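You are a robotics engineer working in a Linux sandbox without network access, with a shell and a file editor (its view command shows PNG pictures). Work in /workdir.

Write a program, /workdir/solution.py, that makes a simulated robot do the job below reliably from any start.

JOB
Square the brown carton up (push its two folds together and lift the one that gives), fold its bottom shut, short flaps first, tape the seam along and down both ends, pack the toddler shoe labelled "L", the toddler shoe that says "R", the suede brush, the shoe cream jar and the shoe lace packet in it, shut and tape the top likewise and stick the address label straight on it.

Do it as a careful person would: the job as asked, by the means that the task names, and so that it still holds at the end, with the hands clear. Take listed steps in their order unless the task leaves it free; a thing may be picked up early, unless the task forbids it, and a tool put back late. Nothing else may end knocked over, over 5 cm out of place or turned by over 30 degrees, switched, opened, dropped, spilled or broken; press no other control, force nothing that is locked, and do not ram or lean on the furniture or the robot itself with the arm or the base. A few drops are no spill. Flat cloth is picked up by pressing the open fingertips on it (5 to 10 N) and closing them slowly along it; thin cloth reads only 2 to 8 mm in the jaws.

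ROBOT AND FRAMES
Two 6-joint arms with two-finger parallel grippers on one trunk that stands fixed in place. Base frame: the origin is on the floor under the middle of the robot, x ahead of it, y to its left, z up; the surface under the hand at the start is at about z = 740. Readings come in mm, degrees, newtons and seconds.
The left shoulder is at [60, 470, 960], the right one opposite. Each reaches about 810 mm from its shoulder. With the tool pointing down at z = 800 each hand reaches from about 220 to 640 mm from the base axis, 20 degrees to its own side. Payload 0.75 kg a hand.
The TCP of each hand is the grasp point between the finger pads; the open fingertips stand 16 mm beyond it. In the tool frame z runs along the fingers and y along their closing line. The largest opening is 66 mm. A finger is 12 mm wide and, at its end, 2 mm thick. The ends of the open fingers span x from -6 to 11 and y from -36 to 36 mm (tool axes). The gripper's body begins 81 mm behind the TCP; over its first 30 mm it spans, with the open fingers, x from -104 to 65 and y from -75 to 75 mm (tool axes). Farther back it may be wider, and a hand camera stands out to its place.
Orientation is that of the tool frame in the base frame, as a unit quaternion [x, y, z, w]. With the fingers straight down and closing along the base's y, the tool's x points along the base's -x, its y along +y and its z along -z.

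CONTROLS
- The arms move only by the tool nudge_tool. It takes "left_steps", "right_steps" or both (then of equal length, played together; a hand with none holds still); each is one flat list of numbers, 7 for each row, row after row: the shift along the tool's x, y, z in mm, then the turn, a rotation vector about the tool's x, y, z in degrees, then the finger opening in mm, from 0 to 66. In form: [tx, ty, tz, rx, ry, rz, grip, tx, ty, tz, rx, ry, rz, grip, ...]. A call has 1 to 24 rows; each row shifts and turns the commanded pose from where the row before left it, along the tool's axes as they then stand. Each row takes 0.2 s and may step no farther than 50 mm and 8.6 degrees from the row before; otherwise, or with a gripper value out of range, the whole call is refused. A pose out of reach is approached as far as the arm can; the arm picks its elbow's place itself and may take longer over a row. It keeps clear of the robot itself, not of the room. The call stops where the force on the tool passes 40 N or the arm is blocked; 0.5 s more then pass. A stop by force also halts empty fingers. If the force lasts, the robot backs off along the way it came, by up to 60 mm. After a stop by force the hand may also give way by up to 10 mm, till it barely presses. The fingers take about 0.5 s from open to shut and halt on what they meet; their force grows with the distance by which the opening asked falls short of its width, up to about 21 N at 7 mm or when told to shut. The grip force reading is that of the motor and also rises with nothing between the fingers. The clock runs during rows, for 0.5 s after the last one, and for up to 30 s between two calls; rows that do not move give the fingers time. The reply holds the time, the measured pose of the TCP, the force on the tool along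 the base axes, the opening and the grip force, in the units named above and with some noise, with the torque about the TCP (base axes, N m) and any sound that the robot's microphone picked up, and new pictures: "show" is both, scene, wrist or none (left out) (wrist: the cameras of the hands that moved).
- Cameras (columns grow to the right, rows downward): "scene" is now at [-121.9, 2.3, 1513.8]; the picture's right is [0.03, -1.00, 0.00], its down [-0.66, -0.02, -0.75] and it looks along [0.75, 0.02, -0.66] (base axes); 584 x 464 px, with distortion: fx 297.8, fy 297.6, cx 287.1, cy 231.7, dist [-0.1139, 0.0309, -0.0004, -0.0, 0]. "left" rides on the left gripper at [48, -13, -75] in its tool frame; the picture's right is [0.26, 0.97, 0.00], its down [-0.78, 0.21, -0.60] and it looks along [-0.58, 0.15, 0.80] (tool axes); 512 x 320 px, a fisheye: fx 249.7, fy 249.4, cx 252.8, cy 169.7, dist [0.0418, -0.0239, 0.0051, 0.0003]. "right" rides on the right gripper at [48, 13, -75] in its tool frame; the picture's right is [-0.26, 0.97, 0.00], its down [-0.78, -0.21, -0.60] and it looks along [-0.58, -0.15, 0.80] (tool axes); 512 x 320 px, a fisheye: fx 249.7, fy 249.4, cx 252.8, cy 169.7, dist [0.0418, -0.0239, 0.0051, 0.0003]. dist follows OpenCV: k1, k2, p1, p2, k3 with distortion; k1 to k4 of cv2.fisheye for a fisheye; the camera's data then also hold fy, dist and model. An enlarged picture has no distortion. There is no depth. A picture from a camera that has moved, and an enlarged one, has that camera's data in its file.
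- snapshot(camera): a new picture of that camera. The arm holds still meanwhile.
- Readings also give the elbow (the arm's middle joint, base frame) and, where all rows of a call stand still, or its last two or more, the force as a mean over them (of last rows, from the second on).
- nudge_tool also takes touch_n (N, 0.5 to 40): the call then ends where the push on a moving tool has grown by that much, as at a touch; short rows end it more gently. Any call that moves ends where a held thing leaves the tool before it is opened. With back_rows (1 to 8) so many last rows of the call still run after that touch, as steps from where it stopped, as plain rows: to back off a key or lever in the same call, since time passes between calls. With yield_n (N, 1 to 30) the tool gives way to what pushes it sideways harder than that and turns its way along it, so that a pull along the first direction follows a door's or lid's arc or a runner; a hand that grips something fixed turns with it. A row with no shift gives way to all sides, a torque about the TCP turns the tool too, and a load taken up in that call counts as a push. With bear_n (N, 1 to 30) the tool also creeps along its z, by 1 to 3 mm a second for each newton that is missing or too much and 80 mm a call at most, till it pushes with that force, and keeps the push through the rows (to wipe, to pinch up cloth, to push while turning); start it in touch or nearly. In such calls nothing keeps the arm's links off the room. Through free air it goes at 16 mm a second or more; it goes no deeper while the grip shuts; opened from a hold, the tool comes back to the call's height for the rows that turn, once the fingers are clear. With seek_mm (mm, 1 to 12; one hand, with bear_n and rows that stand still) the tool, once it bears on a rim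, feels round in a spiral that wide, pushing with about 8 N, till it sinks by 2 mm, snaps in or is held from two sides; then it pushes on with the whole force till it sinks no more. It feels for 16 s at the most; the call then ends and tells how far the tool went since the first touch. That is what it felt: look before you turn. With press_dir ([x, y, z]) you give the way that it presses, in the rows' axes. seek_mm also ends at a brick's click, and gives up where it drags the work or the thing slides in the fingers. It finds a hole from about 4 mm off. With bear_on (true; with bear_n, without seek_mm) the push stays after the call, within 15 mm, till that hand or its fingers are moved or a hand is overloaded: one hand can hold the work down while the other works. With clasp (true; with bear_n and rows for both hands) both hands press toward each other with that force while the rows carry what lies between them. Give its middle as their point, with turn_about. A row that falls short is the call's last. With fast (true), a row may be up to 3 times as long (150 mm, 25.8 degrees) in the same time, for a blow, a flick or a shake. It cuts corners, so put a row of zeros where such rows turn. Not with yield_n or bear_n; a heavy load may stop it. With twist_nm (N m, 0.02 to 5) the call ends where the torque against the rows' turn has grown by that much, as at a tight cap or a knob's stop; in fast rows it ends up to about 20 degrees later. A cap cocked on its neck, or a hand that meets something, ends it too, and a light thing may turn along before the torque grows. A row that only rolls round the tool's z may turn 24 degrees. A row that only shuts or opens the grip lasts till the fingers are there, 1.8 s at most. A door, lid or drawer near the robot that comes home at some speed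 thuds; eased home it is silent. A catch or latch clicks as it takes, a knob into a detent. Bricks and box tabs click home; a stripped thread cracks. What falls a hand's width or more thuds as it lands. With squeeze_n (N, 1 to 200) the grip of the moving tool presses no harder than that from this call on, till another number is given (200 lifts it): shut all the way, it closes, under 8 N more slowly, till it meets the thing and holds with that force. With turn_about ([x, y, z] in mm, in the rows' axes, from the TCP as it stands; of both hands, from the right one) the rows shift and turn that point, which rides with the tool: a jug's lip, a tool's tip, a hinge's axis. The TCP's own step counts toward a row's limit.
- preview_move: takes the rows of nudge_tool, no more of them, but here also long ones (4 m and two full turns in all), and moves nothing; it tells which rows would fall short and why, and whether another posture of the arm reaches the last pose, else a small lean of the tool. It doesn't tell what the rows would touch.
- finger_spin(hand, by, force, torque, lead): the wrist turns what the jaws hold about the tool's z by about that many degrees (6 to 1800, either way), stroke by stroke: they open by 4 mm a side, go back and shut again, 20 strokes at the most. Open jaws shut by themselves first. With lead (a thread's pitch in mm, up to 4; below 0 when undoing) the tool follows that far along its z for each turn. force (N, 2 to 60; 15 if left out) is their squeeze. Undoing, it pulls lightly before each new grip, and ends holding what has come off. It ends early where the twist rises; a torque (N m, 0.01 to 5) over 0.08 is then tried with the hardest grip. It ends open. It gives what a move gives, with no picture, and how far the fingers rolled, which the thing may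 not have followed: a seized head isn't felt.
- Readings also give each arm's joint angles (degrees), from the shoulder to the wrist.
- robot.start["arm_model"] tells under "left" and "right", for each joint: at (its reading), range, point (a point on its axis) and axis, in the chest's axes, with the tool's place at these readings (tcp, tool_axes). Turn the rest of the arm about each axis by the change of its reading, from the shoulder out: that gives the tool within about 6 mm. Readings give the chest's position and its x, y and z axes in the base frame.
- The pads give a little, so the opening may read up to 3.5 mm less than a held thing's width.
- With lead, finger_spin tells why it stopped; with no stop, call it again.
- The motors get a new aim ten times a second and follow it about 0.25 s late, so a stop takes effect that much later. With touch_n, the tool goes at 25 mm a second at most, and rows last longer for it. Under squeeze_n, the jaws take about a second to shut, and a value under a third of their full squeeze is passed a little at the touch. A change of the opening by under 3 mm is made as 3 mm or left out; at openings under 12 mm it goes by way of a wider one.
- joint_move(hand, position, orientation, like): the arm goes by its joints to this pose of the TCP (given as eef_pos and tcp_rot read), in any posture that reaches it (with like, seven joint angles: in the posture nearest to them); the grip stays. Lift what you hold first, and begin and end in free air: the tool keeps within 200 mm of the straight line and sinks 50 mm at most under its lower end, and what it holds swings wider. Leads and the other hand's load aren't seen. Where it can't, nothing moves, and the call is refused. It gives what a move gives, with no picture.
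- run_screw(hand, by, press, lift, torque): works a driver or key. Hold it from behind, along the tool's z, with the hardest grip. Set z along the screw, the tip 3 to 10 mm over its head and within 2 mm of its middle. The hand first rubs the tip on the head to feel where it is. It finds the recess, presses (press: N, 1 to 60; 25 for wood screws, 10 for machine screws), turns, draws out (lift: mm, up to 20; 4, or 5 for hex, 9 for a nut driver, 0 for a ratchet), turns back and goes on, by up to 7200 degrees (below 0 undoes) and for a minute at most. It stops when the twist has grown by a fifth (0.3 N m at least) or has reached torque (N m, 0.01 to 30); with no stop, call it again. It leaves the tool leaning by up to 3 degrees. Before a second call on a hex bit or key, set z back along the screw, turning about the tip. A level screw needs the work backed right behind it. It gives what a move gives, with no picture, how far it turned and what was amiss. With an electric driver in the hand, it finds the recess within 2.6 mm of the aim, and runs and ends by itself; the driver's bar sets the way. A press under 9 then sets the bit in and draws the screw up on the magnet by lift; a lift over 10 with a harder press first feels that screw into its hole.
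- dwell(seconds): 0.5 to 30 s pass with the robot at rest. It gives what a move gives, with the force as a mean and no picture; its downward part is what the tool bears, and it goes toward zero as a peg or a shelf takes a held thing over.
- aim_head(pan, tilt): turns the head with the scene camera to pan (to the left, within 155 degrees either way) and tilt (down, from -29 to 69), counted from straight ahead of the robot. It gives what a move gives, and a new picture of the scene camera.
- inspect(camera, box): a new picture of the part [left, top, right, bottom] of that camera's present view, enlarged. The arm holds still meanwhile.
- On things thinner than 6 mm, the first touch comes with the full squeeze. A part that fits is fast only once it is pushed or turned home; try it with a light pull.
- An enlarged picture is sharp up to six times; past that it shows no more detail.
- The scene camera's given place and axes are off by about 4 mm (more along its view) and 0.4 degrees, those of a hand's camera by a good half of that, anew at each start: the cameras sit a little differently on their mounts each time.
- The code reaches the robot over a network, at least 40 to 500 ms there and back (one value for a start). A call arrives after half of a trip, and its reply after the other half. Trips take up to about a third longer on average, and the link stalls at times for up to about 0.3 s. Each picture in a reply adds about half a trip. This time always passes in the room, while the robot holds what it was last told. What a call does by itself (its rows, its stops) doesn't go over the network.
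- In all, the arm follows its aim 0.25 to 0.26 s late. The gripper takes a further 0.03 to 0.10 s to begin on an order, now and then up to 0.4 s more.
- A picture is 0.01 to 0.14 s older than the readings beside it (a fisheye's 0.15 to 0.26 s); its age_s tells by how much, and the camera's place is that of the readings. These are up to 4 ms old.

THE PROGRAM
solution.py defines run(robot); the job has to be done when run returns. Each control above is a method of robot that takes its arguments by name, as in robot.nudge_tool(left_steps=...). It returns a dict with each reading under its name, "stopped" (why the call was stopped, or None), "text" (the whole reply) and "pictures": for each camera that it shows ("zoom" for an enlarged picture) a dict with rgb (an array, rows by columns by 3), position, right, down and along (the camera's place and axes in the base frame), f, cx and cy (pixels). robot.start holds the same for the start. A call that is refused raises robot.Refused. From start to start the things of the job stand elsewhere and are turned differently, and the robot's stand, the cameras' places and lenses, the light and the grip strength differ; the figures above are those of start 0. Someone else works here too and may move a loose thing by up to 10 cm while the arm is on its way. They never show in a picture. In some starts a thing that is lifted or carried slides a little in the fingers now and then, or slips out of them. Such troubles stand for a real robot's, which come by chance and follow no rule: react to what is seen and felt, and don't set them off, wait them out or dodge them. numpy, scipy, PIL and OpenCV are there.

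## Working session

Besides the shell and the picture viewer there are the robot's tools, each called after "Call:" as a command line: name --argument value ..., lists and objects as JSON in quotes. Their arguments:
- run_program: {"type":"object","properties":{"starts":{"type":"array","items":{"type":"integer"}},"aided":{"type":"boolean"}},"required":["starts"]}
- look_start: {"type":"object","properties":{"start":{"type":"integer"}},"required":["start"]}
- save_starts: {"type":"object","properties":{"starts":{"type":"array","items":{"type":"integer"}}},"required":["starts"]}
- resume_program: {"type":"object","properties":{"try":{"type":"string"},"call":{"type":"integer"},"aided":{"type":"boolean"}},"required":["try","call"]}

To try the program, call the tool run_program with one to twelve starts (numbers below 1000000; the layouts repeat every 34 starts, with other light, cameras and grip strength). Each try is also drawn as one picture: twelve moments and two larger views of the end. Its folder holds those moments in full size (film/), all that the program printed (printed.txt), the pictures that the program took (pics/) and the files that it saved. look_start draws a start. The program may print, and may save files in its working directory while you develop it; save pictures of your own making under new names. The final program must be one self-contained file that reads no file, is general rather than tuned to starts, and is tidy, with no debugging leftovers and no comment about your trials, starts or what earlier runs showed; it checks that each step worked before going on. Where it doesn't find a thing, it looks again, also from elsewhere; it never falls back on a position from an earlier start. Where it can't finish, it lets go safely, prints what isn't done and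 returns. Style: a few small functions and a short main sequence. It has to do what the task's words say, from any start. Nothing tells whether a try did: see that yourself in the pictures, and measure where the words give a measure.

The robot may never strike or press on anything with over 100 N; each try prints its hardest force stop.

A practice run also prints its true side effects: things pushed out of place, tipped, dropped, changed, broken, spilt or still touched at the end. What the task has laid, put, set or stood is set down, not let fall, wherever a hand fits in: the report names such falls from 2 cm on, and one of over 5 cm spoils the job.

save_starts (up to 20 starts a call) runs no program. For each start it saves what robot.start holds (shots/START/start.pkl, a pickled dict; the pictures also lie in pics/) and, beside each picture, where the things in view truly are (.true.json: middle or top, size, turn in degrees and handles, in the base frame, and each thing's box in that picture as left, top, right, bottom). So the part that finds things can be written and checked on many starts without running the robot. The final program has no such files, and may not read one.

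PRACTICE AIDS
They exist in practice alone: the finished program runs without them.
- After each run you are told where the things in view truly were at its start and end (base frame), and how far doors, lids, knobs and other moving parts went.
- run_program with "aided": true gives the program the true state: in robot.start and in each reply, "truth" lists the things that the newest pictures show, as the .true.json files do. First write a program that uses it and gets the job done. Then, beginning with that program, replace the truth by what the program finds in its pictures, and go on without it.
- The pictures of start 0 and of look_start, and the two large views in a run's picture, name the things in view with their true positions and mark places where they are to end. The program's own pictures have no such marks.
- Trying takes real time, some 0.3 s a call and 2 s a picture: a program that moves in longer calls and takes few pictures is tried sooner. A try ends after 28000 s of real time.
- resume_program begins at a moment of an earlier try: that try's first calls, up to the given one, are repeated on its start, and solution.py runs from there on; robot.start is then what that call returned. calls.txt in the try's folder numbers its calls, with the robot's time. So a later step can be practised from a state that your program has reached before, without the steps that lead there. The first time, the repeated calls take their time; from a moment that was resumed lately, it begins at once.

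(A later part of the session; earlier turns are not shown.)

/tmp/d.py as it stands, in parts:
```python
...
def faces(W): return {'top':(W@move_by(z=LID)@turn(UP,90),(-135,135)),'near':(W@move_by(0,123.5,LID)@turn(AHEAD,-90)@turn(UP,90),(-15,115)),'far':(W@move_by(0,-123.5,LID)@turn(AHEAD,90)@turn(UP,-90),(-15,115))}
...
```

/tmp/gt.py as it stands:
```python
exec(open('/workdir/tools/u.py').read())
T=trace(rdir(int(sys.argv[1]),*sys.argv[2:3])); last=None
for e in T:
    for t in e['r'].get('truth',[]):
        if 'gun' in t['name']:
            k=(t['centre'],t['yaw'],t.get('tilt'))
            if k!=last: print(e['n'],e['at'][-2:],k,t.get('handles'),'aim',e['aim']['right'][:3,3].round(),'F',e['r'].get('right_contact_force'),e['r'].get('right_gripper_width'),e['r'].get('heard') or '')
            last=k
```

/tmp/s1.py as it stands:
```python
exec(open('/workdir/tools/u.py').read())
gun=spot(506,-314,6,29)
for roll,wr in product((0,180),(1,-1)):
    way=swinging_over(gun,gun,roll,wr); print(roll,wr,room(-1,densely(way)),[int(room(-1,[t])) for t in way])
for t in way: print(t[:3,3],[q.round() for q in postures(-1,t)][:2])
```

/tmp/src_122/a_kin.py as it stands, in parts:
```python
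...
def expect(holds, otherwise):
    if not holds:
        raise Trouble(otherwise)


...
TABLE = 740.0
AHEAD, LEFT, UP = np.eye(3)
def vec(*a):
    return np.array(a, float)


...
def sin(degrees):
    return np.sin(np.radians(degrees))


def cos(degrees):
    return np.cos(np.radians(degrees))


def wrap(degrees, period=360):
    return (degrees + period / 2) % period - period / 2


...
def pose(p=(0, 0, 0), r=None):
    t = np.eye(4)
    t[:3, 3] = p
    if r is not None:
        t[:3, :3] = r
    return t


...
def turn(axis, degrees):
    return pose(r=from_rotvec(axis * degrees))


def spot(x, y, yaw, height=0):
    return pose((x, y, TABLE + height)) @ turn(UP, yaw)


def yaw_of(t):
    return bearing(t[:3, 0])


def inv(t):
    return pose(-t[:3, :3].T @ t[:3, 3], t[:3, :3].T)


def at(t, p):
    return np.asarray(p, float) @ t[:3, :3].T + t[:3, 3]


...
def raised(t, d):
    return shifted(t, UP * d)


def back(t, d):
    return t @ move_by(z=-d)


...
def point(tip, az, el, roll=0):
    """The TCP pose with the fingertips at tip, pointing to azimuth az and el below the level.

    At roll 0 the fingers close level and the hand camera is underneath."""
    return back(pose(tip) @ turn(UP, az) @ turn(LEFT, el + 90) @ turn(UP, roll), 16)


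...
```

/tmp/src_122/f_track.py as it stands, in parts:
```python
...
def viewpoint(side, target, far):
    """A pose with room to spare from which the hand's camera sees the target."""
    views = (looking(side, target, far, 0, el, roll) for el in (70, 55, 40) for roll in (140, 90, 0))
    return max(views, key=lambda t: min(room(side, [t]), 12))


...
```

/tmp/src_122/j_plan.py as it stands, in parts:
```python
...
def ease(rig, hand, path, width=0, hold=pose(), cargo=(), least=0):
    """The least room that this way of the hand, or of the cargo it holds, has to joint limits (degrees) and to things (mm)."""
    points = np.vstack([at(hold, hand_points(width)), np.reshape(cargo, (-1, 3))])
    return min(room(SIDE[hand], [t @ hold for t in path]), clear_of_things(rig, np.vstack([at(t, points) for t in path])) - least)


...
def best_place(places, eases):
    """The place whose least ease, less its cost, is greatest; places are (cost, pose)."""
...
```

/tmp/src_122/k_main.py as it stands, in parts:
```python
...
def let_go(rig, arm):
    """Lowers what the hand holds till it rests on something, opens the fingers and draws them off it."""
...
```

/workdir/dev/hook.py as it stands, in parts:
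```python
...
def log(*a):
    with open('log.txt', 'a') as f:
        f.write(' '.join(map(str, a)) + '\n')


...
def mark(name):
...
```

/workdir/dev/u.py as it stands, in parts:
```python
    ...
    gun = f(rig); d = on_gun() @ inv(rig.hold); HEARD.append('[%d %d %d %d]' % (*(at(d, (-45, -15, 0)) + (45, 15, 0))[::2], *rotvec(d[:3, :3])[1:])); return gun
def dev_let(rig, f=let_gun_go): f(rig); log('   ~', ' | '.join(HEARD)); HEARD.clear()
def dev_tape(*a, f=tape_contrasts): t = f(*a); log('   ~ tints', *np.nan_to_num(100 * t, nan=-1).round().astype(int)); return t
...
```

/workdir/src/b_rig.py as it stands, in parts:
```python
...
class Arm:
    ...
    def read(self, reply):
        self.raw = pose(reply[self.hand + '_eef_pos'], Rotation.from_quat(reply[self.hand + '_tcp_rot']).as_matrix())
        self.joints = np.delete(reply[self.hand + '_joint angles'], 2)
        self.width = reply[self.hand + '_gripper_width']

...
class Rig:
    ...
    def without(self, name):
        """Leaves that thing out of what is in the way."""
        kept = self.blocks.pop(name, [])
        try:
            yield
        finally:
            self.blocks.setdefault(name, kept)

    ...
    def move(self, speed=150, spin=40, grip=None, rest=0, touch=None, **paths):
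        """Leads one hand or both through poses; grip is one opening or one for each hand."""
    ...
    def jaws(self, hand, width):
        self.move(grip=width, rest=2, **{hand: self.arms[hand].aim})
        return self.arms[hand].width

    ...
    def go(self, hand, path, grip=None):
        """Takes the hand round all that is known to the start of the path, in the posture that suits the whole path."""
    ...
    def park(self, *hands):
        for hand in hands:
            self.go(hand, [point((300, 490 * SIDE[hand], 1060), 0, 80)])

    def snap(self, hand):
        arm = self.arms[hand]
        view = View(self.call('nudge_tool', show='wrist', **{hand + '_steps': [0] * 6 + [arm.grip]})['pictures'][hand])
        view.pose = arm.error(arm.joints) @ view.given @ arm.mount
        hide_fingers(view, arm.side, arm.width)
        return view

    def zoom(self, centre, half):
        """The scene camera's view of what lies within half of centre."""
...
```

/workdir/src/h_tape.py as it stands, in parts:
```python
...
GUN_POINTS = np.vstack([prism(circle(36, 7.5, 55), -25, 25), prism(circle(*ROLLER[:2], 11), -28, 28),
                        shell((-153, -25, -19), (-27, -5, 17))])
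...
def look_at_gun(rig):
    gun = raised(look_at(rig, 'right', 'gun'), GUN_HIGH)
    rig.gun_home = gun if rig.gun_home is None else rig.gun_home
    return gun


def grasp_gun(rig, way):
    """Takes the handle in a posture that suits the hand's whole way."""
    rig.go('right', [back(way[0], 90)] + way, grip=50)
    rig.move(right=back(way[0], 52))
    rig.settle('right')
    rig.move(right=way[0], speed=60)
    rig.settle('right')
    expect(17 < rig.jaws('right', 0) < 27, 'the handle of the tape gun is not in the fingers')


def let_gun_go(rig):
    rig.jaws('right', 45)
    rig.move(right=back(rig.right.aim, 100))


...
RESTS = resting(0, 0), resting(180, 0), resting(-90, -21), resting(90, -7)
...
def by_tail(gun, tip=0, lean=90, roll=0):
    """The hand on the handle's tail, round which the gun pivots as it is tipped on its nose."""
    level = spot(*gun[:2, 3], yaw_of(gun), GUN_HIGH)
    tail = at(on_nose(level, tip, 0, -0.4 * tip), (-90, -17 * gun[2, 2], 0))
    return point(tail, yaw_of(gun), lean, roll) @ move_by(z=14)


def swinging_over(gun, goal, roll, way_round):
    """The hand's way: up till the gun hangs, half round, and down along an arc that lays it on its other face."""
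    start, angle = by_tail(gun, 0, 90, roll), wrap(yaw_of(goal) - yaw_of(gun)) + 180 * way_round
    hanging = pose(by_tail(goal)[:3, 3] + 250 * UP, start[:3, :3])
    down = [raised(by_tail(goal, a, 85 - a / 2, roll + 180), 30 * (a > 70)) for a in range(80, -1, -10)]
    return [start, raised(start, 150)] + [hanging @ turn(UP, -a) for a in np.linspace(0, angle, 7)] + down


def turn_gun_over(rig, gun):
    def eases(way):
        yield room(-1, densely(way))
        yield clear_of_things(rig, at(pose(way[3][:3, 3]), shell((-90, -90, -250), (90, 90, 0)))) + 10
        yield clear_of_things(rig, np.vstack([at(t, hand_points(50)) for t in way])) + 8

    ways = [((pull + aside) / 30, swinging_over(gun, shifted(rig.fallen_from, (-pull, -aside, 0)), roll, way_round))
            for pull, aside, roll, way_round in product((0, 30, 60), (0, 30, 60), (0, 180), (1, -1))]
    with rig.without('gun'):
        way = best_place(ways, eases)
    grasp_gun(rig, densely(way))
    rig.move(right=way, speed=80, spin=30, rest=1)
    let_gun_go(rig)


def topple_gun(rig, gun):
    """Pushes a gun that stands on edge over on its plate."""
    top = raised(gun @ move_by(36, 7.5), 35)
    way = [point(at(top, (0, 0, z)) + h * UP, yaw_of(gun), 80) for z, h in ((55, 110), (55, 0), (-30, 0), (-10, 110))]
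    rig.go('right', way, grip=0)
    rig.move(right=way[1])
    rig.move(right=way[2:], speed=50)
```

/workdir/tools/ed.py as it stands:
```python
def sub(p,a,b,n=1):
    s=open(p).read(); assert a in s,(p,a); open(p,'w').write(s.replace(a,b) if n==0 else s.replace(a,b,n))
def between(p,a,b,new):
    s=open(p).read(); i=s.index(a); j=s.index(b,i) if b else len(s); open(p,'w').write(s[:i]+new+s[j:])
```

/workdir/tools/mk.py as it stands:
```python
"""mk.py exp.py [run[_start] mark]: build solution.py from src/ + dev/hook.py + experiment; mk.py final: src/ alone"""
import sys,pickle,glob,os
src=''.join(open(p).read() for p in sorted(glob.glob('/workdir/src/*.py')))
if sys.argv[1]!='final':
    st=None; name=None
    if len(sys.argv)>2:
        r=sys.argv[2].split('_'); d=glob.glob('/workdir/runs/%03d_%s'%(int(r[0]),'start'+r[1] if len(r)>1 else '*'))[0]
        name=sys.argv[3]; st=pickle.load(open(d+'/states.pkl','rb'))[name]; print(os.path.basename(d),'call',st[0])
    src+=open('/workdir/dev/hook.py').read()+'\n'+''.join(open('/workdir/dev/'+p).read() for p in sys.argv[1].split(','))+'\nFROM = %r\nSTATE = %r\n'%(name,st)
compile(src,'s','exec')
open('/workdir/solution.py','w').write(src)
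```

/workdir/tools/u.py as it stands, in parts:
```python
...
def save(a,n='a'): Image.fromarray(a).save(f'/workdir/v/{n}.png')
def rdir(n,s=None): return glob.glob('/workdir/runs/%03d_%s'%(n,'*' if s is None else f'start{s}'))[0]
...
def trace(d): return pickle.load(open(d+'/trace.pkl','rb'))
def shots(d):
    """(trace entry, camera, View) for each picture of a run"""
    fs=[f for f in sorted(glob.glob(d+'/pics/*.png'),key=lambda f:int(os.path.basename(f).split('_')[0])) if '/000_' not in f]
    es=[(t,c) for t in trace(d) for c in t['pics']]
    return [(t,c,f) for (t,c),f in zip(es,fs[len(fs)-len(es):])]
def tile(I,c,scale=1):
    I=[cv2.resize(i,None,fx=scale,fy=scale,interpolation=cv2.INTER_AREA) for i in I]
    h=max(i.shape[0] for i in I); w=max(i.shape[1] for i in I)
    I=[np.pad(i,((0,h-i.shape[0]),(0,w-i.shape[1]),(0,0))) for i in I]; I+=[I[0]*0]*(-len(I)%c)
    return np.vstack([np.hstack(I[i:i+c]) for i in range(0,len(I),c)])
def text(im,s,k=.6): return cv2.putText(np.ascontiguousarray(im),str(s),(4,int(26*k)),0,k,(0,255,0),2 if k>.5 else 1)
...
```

```bash
cd /workdir; cut -c1-220 runs/126*/log.txt; python3 /tmp/gt.py 126
```

```text
   n ['look_closely'] gun (506 -314 6) moved 0 err [-0.1  2.1  0.8]
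   ~ 
FAIL IndexError('list index out of range') [('dev_main', 2495), ('pics', 2484), ('gun_truth', 2481)]
== end call 206 t 401.2 real 39 cpu 1
192 ['go', 'swing'] ([507.0, -317.0, 769.0], 5.0, 0) [[416.0, -343.0, 769.0]] aim [ 522. -361.  926.] F [7.7, 1.9, -1.2] 65.8 
198 ['turn_gun_over', 'move'] ([391.0, -297.0, 930.0], 35.0, 60) [[362.0, -338.0, 1011.0]] aim [ 359. -341.  771.] F [2.0, 2.4, -6.4] 21.6 
199 ['turn_gun_over', 'move'] ([306.0, -358.0, 933.0], 179.0, 60) [[353.0, -341.0, 1014.0]] aim [ 359. -341.  771.] F [4.3, 2.2, -5.1] 21.6 
200 ['turn_gun_over', 'move'] ([582.0, -332.0, 885.0], 11.0, 114) [[542.0, -322.0, 971.0]] aim [ 359. -341.  771.] F [1.5, 0.0, 2.8] 21.9 
201 ['turn_gun_over', 'move'] ([464.0, -348.0, 767.0], 6.0, 176) [[370.0, -341.0, 761.0]] aim [ 359. -341.  771.] F [-12.5, -7.0, 31.5] 21.6 
202 ['jaws', 'move'] ([465.0, -347.0, 767.0], 6.0, 176) [[370.0, -340.0, 761.0]] aim [ 359. -341.  771.] F [2.5, 1.2, -0.1] 44.6 
```

```bash
cd /workdir; ls runs/126*/pics runs/126*/film; python3 - <<'E'
exec(open('/workdir/tools/u.py').read())
d=rdir(126); S=shots(d)
I=[text(np.array(Image.open(f).convert('RGB'))[120:440,200:584] if 'scene' in f else cv2.resize(np.array(Image.open(f).convert('RGB')),(384,320)),e['n']) for e,c,f in S[-8:]]
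save(tile(I,4))
E
```

```text
runs/126_start3422/film:
00_358s.png
01_369s.png
02_371s.png
03_372s.png
04_378s.png
05_383s.png
06_383s.png
07_389s.png
08_394s.png
09_396s.png
10_397s.png
11_401s.png

runs/126_start3422/pics:
229_right.json
229_right.png
232_right.json
232_right.png
234_scene.json
234_scene.png
235_scene.json
235_scene.png
236_scene.json
236_scene.png
237_scene.json
237_scene.png
238_scene.json
238_scene.png
239_scene.json
239_scene.png
240_scene.json
240_scene.png
241_scene.json
241_scene.png
242_scene.json
242_scene.png
244_zoom.json
244_zoom.png
```

View /workdir/v/a.png

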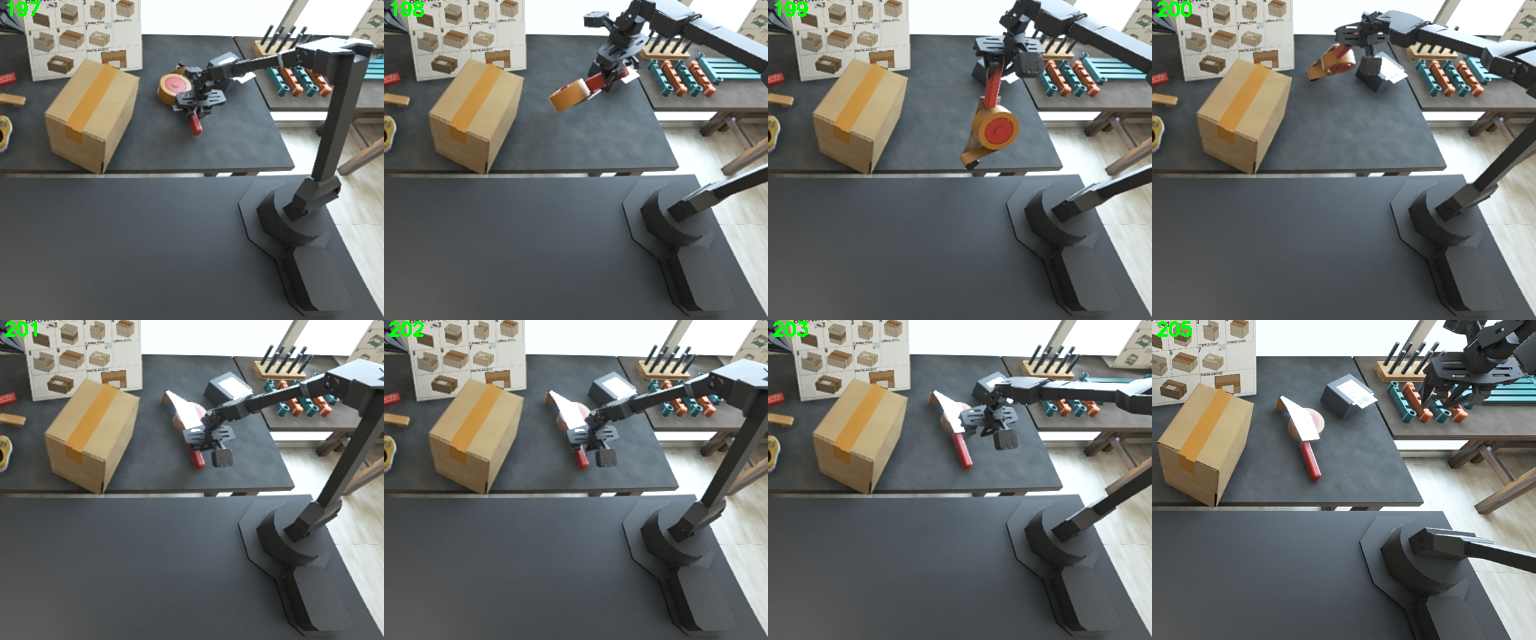

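```bash
cd /workdir/src; python3 - <<'E'
exec(open('/workdir/tools/ed.py').read())
between('h_tape.py','def swinging_over','def turn_gun_over','''def swinging_over(gun, goal, roll, way_round):
    """The hand's way: up till the gun hangs plumb, half round, and down along an arc that lays it on its other face."""
    upright, leaning = (pose(by_tail(goal)[:3, 3] + 250 * UP, by_tail(gun, 0, lean, roll)[:3, :3]) for lean in (90, 60))
    start, angle = by_tail(gun, 0, 90, roll), wrap(yaw_of(goal) - yaw_of(gun)) + 180 * way_round
    down = [raised(by_tail(goal, a, 85 - a / 2, roll + 180), 30 * (a > 70)) for a in range(80, 0, -10)]
    return [start, raised(start, 120), leaning] + [upright @ turn(UP, -a) for a in np.linspace(0, angle, 7)] + down


''')
sub('h_tape.py',"""    rig.move(right=way, speed=80, spin=30, rest=1)
    let_gun_go(rig)""","""    rig.move(right=way, speed=80, spin=30, rest=1)
    let_go(rig, rig.right)
    let_gun_go(rig)""")
E
cd ..; cat > dev/g1.py <<'E'
LASTGUN = [None]
def gun_truth(g):
    for e in g.robot.trace[::-1]:
        for t in e['r'].get('truth', []):
            if 'gun' in t['name']: log('   GUN', e['n'], t['centre'], t['yaw'], t['tilt'], t['handles']); return t
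def pics(g, name):
    g.park('right')
    g.zoom(vec(450, -330, TABLE + 30), 300); t = gun_truth(g)
    g.go('right', [viewpoint(-1, vec(*t['centre'][:2], TABLE + 30), 280)], grip=66); g.snap('right')
    mark(name); return gun_truth(g)
def on_edge(g, gun):
    global SHOW
    level = spot(*gun[:2, 3], yaw_of(gun), 29); hand = point((-60, -17 * gun[2, 2], -8), 0, 65, 0)
    def rolled(a):
        t = level @ turn(AHEAD, a) @ inv(level) @ gun
        return raised(level @ turn(AHEAD, a) @ hand, TABLE - at(t, GUN_POINTS)[:, 2].min() + a / 5)
    way = [rolled(a) for a in range(0, 76, 15)]
    grasp_gun(g, way); SHOW = True; g.move(right=way, speed=60, spin=25, rest=1); g.jaws('right', 66); g.move(right=back(g.right.aim, 100)); SHOW = False
def dev_main(g):
    global SHOW
    gun = look_at_gun(g); g.fallen_from = gun
    P = lambda t, k: spot(*t['centre'][:2], t['yaw']) @ RESTS[k]
    SHOW = True; turn_gun_over(g, gun); SHOW = False
    t = pics(g, 'over'); on_edge(g, P(t, 1))
    t = pics(g, 'roll')
    if 70 < t['tilt'] < 110:
        SHOW = True; topple_gun(g, P(t, 2)); SHOW = False
        t = pics(g, 'flat')
    if t['tilt'] < 10:
        on_edge(g, P(t, 0)); t = pics(g, 'roller')
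        if 70 < t['tilt'] < 110:
            SHOW = True; topple_gun(g, P(t, 3)); SHOW = False
            t = pics(g, 'flat2')
E
python3 /tmp/s1.py | head -4; python3 tools/mk.py u.py,g1.py 123_3422 tape1
```

```text
0 1 8.61256769049541 [34, 55, 43, 42, 42, 42, 42, 42, 38, 8, 12, 14, 14, 14, 14, 14, 14, 13]
0 -1 -5.0 [34, 55, 43, 42, 42, 42, 42, 41, 11, 8, 12, 14, 14, 14, 14, 14, 14, 13]
180 1 -5.0 [8, 8, 19, 8, 11, 41, 42, 42, 42, 42, 32, 29, 31, 32, 32, 32, 30, 29]
180 -1 8.89909956282284 [8, 8, 19, 8, 38, 42, 42, 42, 42, 42, 32, 29, 31, 32, 32, 32, 30, 29]
123_start3422 call 190
```

Call:
resume_program --try "123_start3422" --call 190 --aided true

```text
start 3422: the program ran to its end; ended at 451 s after 42 calls; force stops 0; side effects: none; picture: runs/127_start3422/film.png
truly, at the start (base frame, mm): brown carton middle [406.0, 71.0, 742.0], turned -89.0 degrees; toddler shoe middle [349.0, 369.0, 762.0], turned -9.0 degrees; brown carton inside top [362.0, 70.0, 828.0], turned -89.0 degrees; toddler shoe middle [366.0, 276.0, 762.0], turned 0.0 degrees; suede brush middle [504.0, 261.0, 754.0], turned -102.0 degrees; shoe cream jar middle [492.0, 434.0, 759.0], turned 140.0 degrees; shoe lace packet middle [605.0, 307.0, 751.0], turned 111.0 degrees; address label middle [601.0, -538.0, 815.0], turned -60.0 degrees; brown carton back bottom flap middle [316.0, -101.0, 752.0], turned to 0.0 degrees (shut 90.0, open 0.0); brown carton back wall middle [410.0, -99.0, 752.0], turned to 178.0 degrees (shut 90.0, open 0.0); brown carton front bottom flap middle [313.0, 69.0, 742.0], turned to 0.0 degrees (shut 90.0, open 0.0); brown carton left bottom flap middle [316.0, 104.0, 749.0], turned to 0.0 degrees (shut 90.0, open 0.0); brown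 carton left wall middle [406.0, 106.0, 749.0], turned to 2.0 degrees (shut 90.0, open 0.0); brown carton back top flap middle [504.0, -97.0, 752.0], turned to 0.0 degrees (shut 90.0, open 0.0); brown carton left top flap middle [496.0, 108.0, 749.0], turned to 0.0 degrees (shut 90.0, open 0.0); brown carton front top flap middle [500.0, 73.0, 742.0], turned to 0.0 degrees (shut 90.0, open 0.0)
truly, at the end (base frame, mm): brown carton middle [336.0, -95.0, 876.0], turned -26.0 degrees; toddler shoe middle [349.0, 369.0, 762.0], turned -9.0 degrees; brown carton inside top [374.0, -17.0, 921.0], turned -26.0 degrees; toddler shoe middle [366.0, 276.0, 762.0], turned 0.0 degrees; suede brush middle [503.0, 265.0, 754.0], turned -103.0 degrees; shoe cream jar middle [492.0, 434.0, 759.0], turned 140.0 degrees; shoe lace packet middle [605.0, 307.0, 751.0], turned 111.0 degrees; address label middle [601.0, -538.0, 815.0], turned -60.0 degrees; red tape gun middle [408.0, -483.0, 789.0], turned 22.0 degrees; brown carton back bottom flap middle [399.0, 20.0, 927.0], turned to 90.3 degrees (shut 90.0, open 0.0); brown carton back wall middle [418.0, 58.0, 876.0], turned to 92.3 degrees (shut 90.0, open 0.0); brown carton right bottom flap middle [448.0, -51.0, 923.0], turned to 90.0 degrees (shut 90.0, open 0.0); brown carton left bottom flap middle [306.0, 15.0, 923.0], turned to 90.0 degrees (shut 90.0, open 0.0); brown carton front bottom flap middle [355.0, -56.0, 927.0], turned to 90.2 degrees (shut 90.0, open 0.0); label feeder middle [624.0, -526.0, 777.0], turned -60.0 degrees; brown carton left wall middle [268.0, 36.0, 876.0], turned to 87.7 degrees (shut 90.0, open 0.0)
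truly, parts that move: brown carton back bottom flap turns from 90 (shut) to 0 (open) degrees: 0 at the start, 0 to 90.3 on the way, 90.3 at the end; brown carton back wall turns from 90 (shut) to 0 (open) degrees: 178 at the start, 92.3 to 178 on the way, 92.3 at the end; brown carton front bottom flap turns from 90 (shut) to 0 (open) degrees: 0 at the start, 0 to 90.2 on the way, 90.2 at the end; brown carton left bottom flap turns from 90 (shut) to 0 (open) degrees: 0 at the start, 0 to 90 on the way, 90 at the end; brown carton left wall turns from 90 (shut) to 0 (open) degrees: 2 at the start, 2 to 87.7 on the way, 87.7 at the end; brown carton back top flap turns from 90 (shut) to 0 (open) degrees: 0 at the start, 0 to 1.3 on the way, 1.3 at the end; brown carton left top flap turns from 90 (shut) to 0 (open) degrees: 0 at the start, 0 to 0 on the way, 0 at the end; brown carton front top flap turns from 90 (shut) to 0 (open) degrees: 0 at the start, 0 to 1.2 on the way, 1.2 at the end
```

```bash
cd /workdir; cut -c1-220 runs/127*/log.txt; python3 /tmp/gt.py 127
```

```text
   n ['look_closely'] gun (506 -314 6) moved 0 err [-0.1  2.2  0.8]
   #203 STOP ['dev_main', 'turn_gun_over', 'let_go', 'move'] stopped in row 7 (right hand): the force on the tool changed by as much as was asked; the commanded pose now lies on the row's line, as far along as t
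   ~ 
   GUN 207 [476.0, -345.0, 767.0] 6.0 176 [[381.0, -337.0, 761.0]]
== over call 211 t 409.6 real 42 cpu 1
   GUN 211 [476.0, -345.0, 767.0] 6.0 176 [[381.0, -337.0, 761.0]]
   GUN 223 [382.0, -439.0, 789.0] 34.0 90 [[305.0, -491.0, 772.0]]
== roll call 225 t 436.4 real 63 cpu 1
   GUN 225 [382.0, -439.0, 789.0] 34.0 90 [[305.0, -491.0, 772.0]]
   GUN 230 [408.0, -483.0, 789.0] 22.0 90 [[321.0, -517.0, 772.0]]
== flat call 232 t 450.6 real 74 cpu 1
   GUN 232 [408.0, -483.0, 789.0] 22.0 90 [[321.0, -517.0, 772.0]]
== end call 232 t 450.6 real 74 cpu 1
192 ['go', 'swing'] ([507.0, -317.0, 769.0], 5.0, 0) [[416.0, -343.0, 769.0]] aim [ 522. -361.  926.] F [9.5, 2.2, -0.7] 65.8 
198 ['turn_gun_over', 'move'] ([372.0, -323.0, 914.0], 8.0, 83) [[364.0, -341.0, 1007.0]] aim [ 371. -340.  812.] F [-7.3, -2.5, -8.0] 21.6 
199 ['turn_gun_over', 'move'] ([335.0, -351.0, 915.0], 159.0, 82) [[354.0, -340.0, 1008.0]] aim [ 371. -340.  812.] F [-4.4, -1.5, -6.0] 21.6 
200 ['turn_gun_over', 'move'] ([647.0, -332.0, 891.0], 5.0, 124) [[594.0, -319.0, 968.0]] aim [ 371. -340.  812.] F [11.3, 2.1, -3.3] 21.6 
201 ['turn_gun_over', 'move'] ([473.0, -348.0, 782.0], 6.0, 174) [[379.0, -340.0, 793.0]] aim [ 371. -340.  812.] F [2.2, 1.2, 2.9] 21.6 
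202 ['let_go', 'move'] ([472.0, -347.0, 777.0], 6.0, 175) [[378.0, -339.0, 784.0]] aim [ 371. -340.  804.] F [1.6, -0.1, 2.7] 21.6 
203 ['let_go', 'move'] ([476.0, -346.0, 767.0], 6.0, 176) [[381.0, -338.0, 761.0]] aim [ 371. -340.  770.] F [0.0, 0.8, 4.6] 21.6 
204 ['jaws', 'move'] ([476.0, -345.0, 767.0], 6.0, 176) [[381.0, -337.0, 761.0]] aim [ 373. -338.  780.] F [0.1, -1.1, -1.5] 41.6 
216 ['jaws', 'move'] ([477.0, -345.0, 767.0], 6.0, 176) [[382.0, -339.0, 762.0]] aim [ 408. -335.  776.] F [-3.5, -2.3, 3.1] 21.6 
217 ['on_edge', 'move'] ([472.0, -342.0, 805.0], 6.0, 130) [[379.0, -341.0, 821.0]] aim [ 410. -354.  840.] F [-6.1, 0.2, 0.1] 21.6 
218 ['on_edge', 'move'] ([472.0, -340.0, 815.0], 7.0, 105) [[379.0, -346.0, 834.0]] aim [ 410. -354.  840.] F [-5.5, 1.6, 0.9] 21.6 
219 ['jaws', 'move'] ([470.0, -356.0, 802.0], -2.0, 90) [[377.0, -353.0, 820.0]] aim [ 410. -354.  840.] F [-4.9, 1.5, 4.1] 65.5 
220 ['on_edge', 'move'] ([428.0, -407.0, 812.0], 32.0, 90) [[355.0, -453.0, 850.0]] aim [ 377. -445.  864.] F [-1.7, 1.1, -5.5] 65.8 
222 ['go', 'swing'] ([382.0, -439.0, 789.0], 34.0, 90) [[305.0, -491.0, 772.0]] aim [ 297. -490. 1076.] F [-0.5, 0.7, -5.1] 65.5 
228 ['topple_gun', 'move'] ([408.0, -483.0, 789.0], 22.0, 90) [[321.0, -517.0, 772.0]] aim [ 415. -429.  957.] F [-0.1, -0.6, -4.1] 0.0 
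```

```bash
cd /workdir/src; python3 - <<'E'
exec(open('/workdir/tools/ed.py').read())
between('h_tape.py','def topple_gun',None,'''def rolling_over(gun, roll, way_round):
    """The hand's way as it rolls a gun that stands on edge far enough to sink on one of its faces."""
    handle, yaw = at(gun, (-70, -17, 0)), yaw_of(gun)
    turns = [pose(handle) @ turn(vec(cos(yaw), sin(yaw), 0), a * way_round) @ pose(-handle) for a in range(0, 56, 11)]
    return [raised(t @ point(handle - 12 * UP, yaw, 80, roll), TABLE - at(t @ gun, GUN_POINTS)[:, 2].min()) for t in turns]


def roll_gun_over(rig, gun):
    """Rolls it on its plate, or if there is no room for that on its other face."""
    ways = [(12 * (way_round * gun[2, 1] > 0), rolling_over(gun, roll, way_round)) for roll, way_round in product((0, 180), (1, -1))]
    with rig.without('gun'):
        way = best_place(ways, lambda way: [ease(rig, 'right', way + [back(way[-1], 100)], 66)])
    grasp_gun(rig, way, 36)
    rig.move(right=way, speed=60, spin=25, rest=1)
    let_gun_go(rig, 66)
''')
sub('h_tape.py','''def grasp_gun(rig, way):''','''def grasp_gun(rig, way, width=22):''')
sub('h_tape.py',"+ way, grip=50)","+ way, grip=width + 28)")
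sub('h_tape.py',"expect(17 < rig.jaws('right', 0) < 27,","expect(abs(rig.jaws('right', 0) - width) < 5,")
sub('h_tape.py',"""def let_gun_go(rig):
    rig.jaws('right', 45)""","""def let_gun_go(rig, opening=45):
    rig.jaws('right', opening)""")
E
cd ..; sed -i 's/def dev_let(rig, f=let_gun_go): f(rig)/def dev_let(rig, *a, f=let_gun_go): f(rig, *a)/' dev/u.py
python3 - <<'E'
s=open('/workdir/dev/g1.py').read()
s=s[:s.index('def dev_main')]+'''def dev_main(g):
    global SHOW
    P = lambda t, k: spot(*t['centre'][:2], t['yaw']) @ RESTS[k]
    t = pics(g, 'roll')
    SHOW = True; roll_gun_over(g, P(t, 2)); SHOW = False
    t = pics(g, 'flat')
    if t['tilt'] < 10:
        on_edge(g, P(t, 0)); t = pics(g, 'roller')
        if 70 < t['tilt'] < 110:
            SHOW = True; roll_gun_over(g, P(t, 3)); SHOW = False
            t = pics(g, 'flat2')
'''
s=s.replace("g.move(right=back(g.right.aim, 100))","g.move(right=raised(back(g.right.aim, 100), -10))")
open('/workdir/dev/g2.py','w').write(s)
E
python3 tools/mk.py u.py,g2.py 127 roll
```

```text
127_start3422 call 225
```

Call:
resume_program --try "127_start3422" --call 225 --aided true

```text
start 3422: the program ran to its end; ended at 436 s after 3 calls; force stops 1, the hardest at 50 N; side effects: none; picture: runs/128_start3422/film.png
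truly, at the start (base frame, mm): brown carton middle [406.0, 71.0, 742.0], turned -89.0 degrees; toddler shoe middle [349.0, 369.0, 762.0], turned -9.0 degrees; brown carton inside top [362.0, 70.0, 828.0], turned -89.0 degrees; toddler shoe middle [366.0, 276.0, 762.0], turned 0.0 degrees; suede brush middle [504.0, 261.0, 754.0], turned -102.0 degrees; shoe cream jar middle [492.0, 434.0, 759.0], turned 140.0 degrees; shoe lace packet middle [605.0, 307.0, 751.0], turned 111.0 degrees; address label middle [601.0, -538.0, 815.0], turned -60.0 degrees; brown carton back bottom flap middle [316.0, -101.0, 752.0], turned to 0.0 degrees (shut 90.0, open 0.0); brown carton back wall middle [410.0, -99.0, 752.0], turned to 178.0 degrees (shut 90.0, open 0.0); brown carton front bottom flap middle [313.0, 69.0, 742.0], turned to 0.0 degrees (shut 90.0, open 0.0); brown carton left bottom flap middle [316.0, 104.0, 749.0], turned to 0.0 degrees (shut 90.0, open 0.0); brown carton left wall middle [406.0, 106.0, 749.0], turned to 2.0 degrees (shut 90.0, open 0.0); brown carton back top flap middle [504.0, -97.0, 752.0], turned to 0.0 degrees (shut 90.0, open 0.0); brown carton left top flap middle [496.0, 108.0, 749.0], turned to 0.0 degrees (shut 90.0, open 0.0); brown carton front top flap middle [500.0, 73.0, 742.0], turned to 0.0 degrees (shut 90.0, open 0.0)
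truly, at the end (base frame, mm): brown carton middle [336.0, -95.0, 876.0], turned -26.0 degrees; toddler shoe middle [349.0, 369.0, 762.0], turned -9.0 degrees; brown carton inside top [374.0, -17.0, 921.0], turned -26.0 degrees; toddler shoe middle [366.0, 276.0, 762.0], turned 0.0 degrees; suede brush middle [503.0, 265.0, 754.0], turned -103.0 degrees; shoe cream jar middle [492.0, 434.0, 759.0], turned 140.0 degrees; shoe lace packet middle [605.0, 307.0, 751.0], turned 111.0 degrees; address label middle [601.0, -538.0, 815.0], turned -60.0 degrees; brown carton back bottom flap middle [399.0, 20.0, 927.0], turned to 90.3 degrees (shut 90.0, open 0.0); brown carton back wall middle [418.0, 58.0, 876.0], turned to 92.3 degrees (shut 90.0, open 0.0); brown carton right bottom flap middle [448.0, -51.0, 923.0], turned to 90.0 degrees (shut 90.0, open 0.0); brown carton left bottom flap middle [306.0, 15.0, 923.0], turned to 90.0 degrees (shut 90.0, open 0.0); brown carton front bottom flap middle [355.0, -56.0, 927.0], turned to 90.2 degrees (shut 90.0, open 0.0); brown carton left wall middle [268.0, 36.0, 876.0], turned to 87.7 degrees (shut 90.0, open 0.0); brown carton right wall middle [486.0, -72.0, 876.0], turned to 87.7 degrees (shut 90.0, open 0.0); brown carton back top flap middle [418.0, 58.0, 783.0], turned to 1.3 degrees (shut 90.0, open 0.0)
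truly, parts that move: brown carton back bottom flap turns from 90 (shut) to 0 (open) degrees: 0 at the start, 0 to 90.3 on the way, 90.3 at the end; brown carton back wall turns from 90 (shut) to 0 (open) degrees: 178 at the start, 92.3 to 178 on the way, 92.3 at the end; brown carton front bottom flap turns from 90 (shut) to 0 (open) degrees: 0 at the start, 0 to 90.2 on the way, 90.2 at the end; brown carton left bottom flap turns from 90 (shut) to 0 (open) degrees: 0 at the start, 0 to 90 on the way, 90 at the end; brown carton left wall turns from 90 (shut) to 0 (open) degrees: 2 at the start, 2 to 87.7 on the way, 87.7 at the end; brown carton back top flap turns from 90 (shut) to 0 (open) degrees: 0 at the start, 0 to 1.3 on the way, 1.3 at the end; brown carton left top flap turns from 90 (shut) to 0 (open) degrees: 0 at the start, 0 to 0 on the way, 0 at the end; brown carton front top flap turns from 90 (shut) to 0 (open) degrees: 0 at the start, 0 to 1.2 on the way, 1.2 at the end
```

```bash
cd /workdir; cut -c1-220 runs/128*/log.txt; python3 /tmp/gt.py 128
```

```text
FAIL TypeError("'NoneType' object is not subscriptable") [('dev_main', 2509), ('pics', 2496)]
== end call 228 t 436.3 real 82 cpu 0
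```

```bash
cd /workdir; ls runs/128*/pics; cat runs/128*/calls.txt | tail -8; tail -45 runs/127*/calls.txt | head -42 | tr '\n' ';'
```

```text
268_right.json
268_right.png
270_zoom.json
270_zoom.png
221 426.4 s joint_move
222 428.8 s joint_move
223 428.8 s inspect
224 431.6 s joint_move
225 432.4 s nudge_tool
226 435.1 s joint_move
227 435.2 s inspect
228 436.3 s dwell
188 356.2 s joint_move;189 358.4 s joint_move;190 359.4 s nudge_tool;191 361.6 s joint_move;192 363.8 s joint_move;193 364.5 s nudge_tool;194 367.9 s joint_move;195 368.9 s nudge_tool;196 370.5 s nudge_tool;197 372.3 s nudge_tool;198 377.8 s nudge_tool;199 383.2 s nudge_tool;200 388.6 s nudge_tool;201 393.4 s nudge_tool;202 394.4 s nudge_tool;203 396.6 s nudge_tool;204 397.8 s nudge_tool;205 399.2 s nudge_tool;206 401.3 s nudge_tool;207 402.7 s nudge_tool;208 405.4 s joint_move;209 405.5 s inspect;210 408.2 s joint_move;211 409.6 s nudge_tool;212 413.0 s joint_move;213 413.9 s nudge_tool;214 415.5 s nudge_tool;215 416.5 s nudge_tool;216 417.9 s nudge_tool;217 423.3 s nudge_tool;218 425.1 s nudge_tool;219 426.5 s nudge_tool;220 427.9 s nudge_tool;221 430.4 s joint_move;222 432.8 s joint_move;223 432.9 s inspect;224 435.6 s joint_move;225 436.4 s nudge_tool;226 439.0 s joint_move;227 440.4 s nudge_tool;228 445.2 s nudge_tool;229 446.6 s joint_move;
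```

View /workdir/runs/128_start3422/film.png

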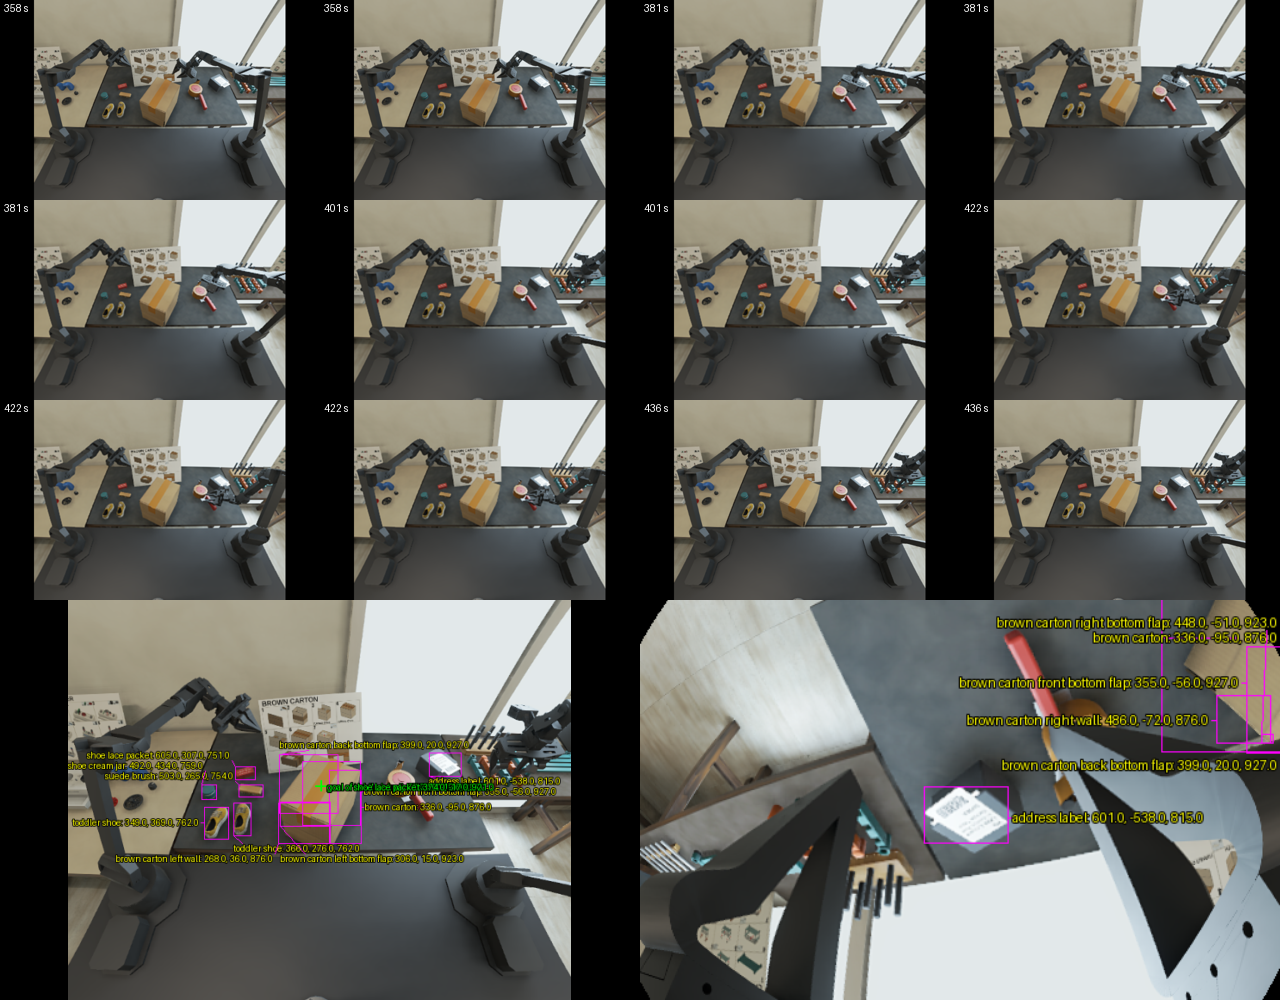

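```bash
cd /workdir; python3 - <<'E'
s=open('/workdir/dev/g2.py').read()
s=s[:s.index('def dev_main')]+'''def dev_main(g):
    global SHOW
    P = lambda t, k: spot(*t['centre'][:2], t['yaw']) @ RESTS[k]
    gun = look_at_gun(g); g.fallen_from = gun
    on_edge(g, gun); t = pics(g, 'roller')
    if 70 < t['tilt'] < 110:
        SHOW = True; roll_gun_over(g, P(t, 3)); SHOW = False
        t = pics(g, 'flat')
    if t['tilt'] < 10:
        turn_gun_over(g, P(t, 0)); g.snap('right'); t = pics(g, 'over')
    on_edge(g, P(t, 1)); t = pics(g, 'roll')
    if 70 < t['tilt'] < 110:
        SHOW = True; roll_gun_over(g, P(t, 2)); SHOW = False
        t = pics(g, 'flat2')
'''
open('/workdir/dev/g2.py','w').write(s)
E
python3 tools/mk.py u.py,g2.py 123_3422 tape1
```

```text
123_start3422 call 190
```

Call:
resume_program --try "123_start3422" --call 190 --aided true

```text
start 3422: the program ran to its end; ended at 484 s after 64 calls; force stops 0; side effects: none; picture: runs/129_start3422/film.png
truly, at the start (base frame, mm): brown carton middle [406.0, 71.0, 742.0], turned -89.0 degrees; toddler shoe middle [349.0, 369.0, 762.0], turned -9.0 degrees; brown carton inside top [362.0, 70.0, 828.0], turned -89.0 degrees; toddler shoe middle [366.0, 276.0, 762.0], turned 0.0 degrees; suede brush middle [504.0, 261.0, 754.0], turned -102.0 degrees; shoe cream jar middle [492.0, 434.0, 759.0], turned 140.0 degrees; shoe lace packet middle [605.0, 307.0, 751.0], turned 111.0 degrees; address label middle [601.0, -538.0, 815.0], turned -60.0 degrees; brown carton back bottom flap middle [316.0, -101.0, 752.0], turned to 0.0 degrees (shut 90.0, open 0.0); brown carton back wall middle [410.0, -99.0, 752.0], turned to 178.0 degrees (shut 90.0, open 0.0); brown carton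 front bottom flap middle [313.0, 69.0, 742.0], turned to 0.0 degrees (shut 90.0, open 0.0); brown carton left bottom flap middle [316.0, 104.0, 749.0], turned to 0.0 degrees (shut 90.0, open 0.0); brown carton left wall middle [406.0, 106.0, 749.0], turned to 2.0 degrees (shut 90.0, open 0.0); brown carton back top flap middle [504.0, -97.0, 752.0], turned to 0.0 degrees (shut 90.0, open 0.0); brown carton left top flap middle [496.0, 108.0, 749.0], turned to 0.0 degrees (shut 90.0, open 0.0); brown carton front top flap middle [500.0, 73.0, 742.0], turned to 0.0 degrees (shut 90.0, open 0.0)
truly, at the end (base frame, mm): brown carton middle [336.0, -95.0, 876.0], turned -26.0 degrees; toddler shoe middle [349.0, 369.0, 762.0], turned -9.0 degrees; brown carton inside top [374.0, -17.0, 921.0], turned -26.0 degrees; toddler shoe middle [366.0, 276.0, 762.0], turned 0.0 degrees; suede brush middle [503.0, 265.0, 754.0], turned -103.0 degrees; shoe cream jar middle [492.0, 434.0, 759.0], turned 140.0 degrees; shoe lace packet middle [605.0, 307.0, 751.0], turned 111.0 degrees; address label middle [601.0, -538.0, 815.0], turned -60.0 degrees; red tape gun middle [450.0, -380.0, 769.0], turned -13.0 degrees; brown carton back bottom flap middle [399.0, 20.0, 927.0], turned to 90.3 degrees (shut 90.0, open 0.0); brown carton back wall middle [418.0, 58.0, 876.0], turned to 92.3 degrees (shut 90.0, open 0.0); label feeder middle [624.0, -526.0, 777.0], turned -60.0 degrees; brown carton right bottom flap middle [448.0, -51.0, 923.0], turned to 90.0 degrees (shut 90.0, open 0.0); brown carton left bottom flap middle [306.0, 15.0, 923.0], turned to 90.0 degrees (shut 90.0, open 0.0); brown carton front bottom flap middle [355.0, -56.0, 927.0], turned to 90.2 degrees (shut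 90.0, open 0.0); brown carton left wall middle [268.0, 36.0, 876.0], turned to 87.7 degrees (shut 90.0, open 0.0)
truly, parts that move: brown carton back bottom flap turns from 90 (shut) to 0 (open) degrees: 0 at the start, 0 to 90.3 on the way, 90.3 at the end; brown carton back wall turns from 90 (shut) to 0 (open) degrees: 178 at the start, 92.3 to 178 on the way, 92.3 at the end; brown carton front bottom flap turns from 90 (shut) to 0 (open) degrees: 0 at the start, 0 to 90.2 on the way, 90.2 at the end; brown carton left bottom flap turns from 90 (shut) to 0 (open) degrees: 0 at the start, 0 to 90 on the way, 90 at the end; brown carton left wall turns from 90 (shut) to 0 (open) degrees: 2 at the start, 2 to 87.7 on the way, 87.7 at the end; brown carton back top flap turns from 90 (shut) to 0 (open) degrees: 0 at the start, 0 to 1.3 on the way, 1.3 at the end; brown carton left top flap turns from 90 (shut) to 0 (open) degrees: 0 at the start, 0 to 0 on the way, 0 at the end; brown carton front top flap turns from 90 (shut) to 0 (open) degrees: 0 at the start, 0 to 1.2 on the way, 1.2 at the end
```

```bash
cd /workdir; cut -c1-160 runs/129*/log.txt; python3 /tmp/gt.py 129 | cut -c1-150
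```

```text
   n ['look_closely'] gun (506 -315 6) moved 0 err [-0.   1.9  0.8]
   GUN 205 [478.0, -261.0, 769.0] 7.0 0 [[388.0, -289.0, 769.0]]
== roller call 209 t 391.3 real 39 cpu 0
   GUN 209 [478.0, -261.0, 769.0] 7.0 0 [[388.0, -289.0, 769.0]]
   #219 STOP ['dev_main', 'turn_gun_over', 'let_go', 'move'] stopped in row 7 (right hand): the force on the tool changed by as much as was asked; the commanded
   ~ 
   GUN 224 [476.0, -344.0, 767.0] 6.0 176 [[382.0, -337.0, 761.0]]
== over call 228 t 436.8 real 120 cpu 1
   GUN 228 [476.0, -344.0, 767.0] 6.0 176 [[382.0, -337.0, 761.0]]
   GUN 236 [441.0, -350.0, 789.0] 2.0 90 [[347.0, -353.0, 772.0]]
== roll call 241 t 462.6 real 169 cpu 1
   GUN 241 [441.0, -350.0, 789.0] 2.0 90 [[347.0, -353.0, 772.0]]
   ~ 
   GUN 250 [450.0, -380.0, 769.0] -13.0 0 [[355.0, -376.0, 769.0]]
== flat2 call 254 t 484.2 real 210 cpu 2
   GUN 254 [450.0, -380.0, 769.0] -13.0 0 [[355.0, -376.0, 769.0]]
== end call 254 t 484.2 real 210 cpu 2
192 ['go', 'swing'] ([507.0, -317.0, 769.0], 5.0, 0) [[416.0, -343.0, 769.0]] aim [ 522. -361.  926.] F [9.4, 2.2, -0.7] 65.8 
202 ['on_edge', 'move'] ([503.0, -315.0, 816.0], 8.0, 74) [[410.0, -332.0, 804.0]] aim [ 441. -332.  808.] F [-3.9, 1.8, 1.9] 21.6 
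204 ['jaws', 'move'] ([478.0, -261.0, 769.0], 7.0, 0) [[388.0, -289.0, 769.0]] aim [ 441. -332.  808.] F [-2.6, 0.1, 2.2] 66.0 
214 ['turn_gun_over', 'move'] ([371.0, -323.0, 914.0], 9.0, 84) [[364.0, -342.0, 1007.0]] aim [ 371. -340.  812.] F [-7.1, -1.9, -7.8] 21.6 
215 ['turn_gun_over', 'move'] ([335.0, -352.0, 915.0], 159.0, 82) [[354.0, -341.0, 1007.0]] aim [ 371. -340.  812.] F [-4.7, -1.5, -6.7] 21.6 
216 ['turn_gun_over', 'move'] ([646.0, -331.0, 894.0], 6.0, 124) [[592.0, -319.0, 971.0]] aim [ 371. -340.  812.] F [7.6, 2.6, -5.8] 21.6 
217 ['turn_gun_over', 'move'] ([473.0, -347.0, 783.0], 6.0, 173) [[378.0, -339.0, 793.0]] aim [ 371. -340.  812.] F [0.7, 1.4, 2.5] 21.6 
218 ['let_go', 'move'] ([473.0, -347.0, 777.0], 6.0, 175) [[378.0, -339.0, 785.0]] aim [ 371. -340.  804.] F [2.1, 2.1, 3.5] 21.6 
219 ['let_go', 'move'] ([476.0, -345.0, 767.0], 6.0, 176) [[382.0, -338.0, 761.0]] aim [ 371. -340.  770.] F [1.0, 1.1, 0.1] 21.6 
220 ['jaws', 'move'] ([476.0, -344.0, 767.0], 6.0, 176) [[382.0, -337.0, 761.0]] aim [ 373. -337.  780.] F [3.6, 1.5, -3.4] 41.6 
232 ['jaws', 'move'] ([477.0, -345.0, 767.0], 6.0, 176) [[382.0, -338.0, 761.0]] aim [ 408. -334.  776.] F [-6.2, -2.3, 3.8] 21.6 
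233 ['on_edge', 'move'] ([472.0, -341.0, 805.0], 6.0, 130) [[378.0, -340.0, 822.0]] aim [ 410. -353.  840.] F [-5.1, 1.2, 0.1] 21.6 
234 ['on_edge', 'move'] ([472.0, -339.0, 816.0], 7.0, 105) [[379.0, -346.0, 836.0]] aim [ 410. -353.  840.] F [-4.2, 1.6, 1.2] 21.6 
235 ['jaws', 'move'] ([473.0, -346.0, 802.0], -1.0, 90) [[379.0, -344.0, 819.0]] aim [ 410. -353.  840.] F [-3.8, 1.5, 3.7] 65.8 
236 ['on_edge', 'move'] ([441.0, -350.0, 789.0], 2.0, 90) [[347.0, -353.0, 772.0]] aim [ 377. -444.  854.] F [-2.0, 1.1, -3.8] 65.8 
247 ['jaws', 'move'] ([442.0, -351.0, 789.0], 3.0, 90) [[348.0, -356.0, 772.0]] aim [ 367. -353.  785.] F [-5.0, -2.3, 2.7] 33.8 
248 ['roll_gun_over', 'move'] ([442.0, -359.0, 787.0], -16.0, 35) [[348.0, -348.0, 777.0]] aim [ 367. -356.  785.] F [-5.5, 0.7, 2.9] 33.8 
249 ['jaws', 'move'] ([446.0, -375.0, 773.0], -19.0, 4) [[352.0, -360.0, 777.0]] aim [ 367. -356.  785.] F [-3.2, 0.9, 0.5] 65.8 
250 ['let_gun_go', 'move'] ([450.0, -380.0, 769.0], -13.0, 0) [[355.0, -376.0, 769.0]] aim [ 352. -437.  842.] F [-1.5, 0.7, -5.0] 65.8 
```

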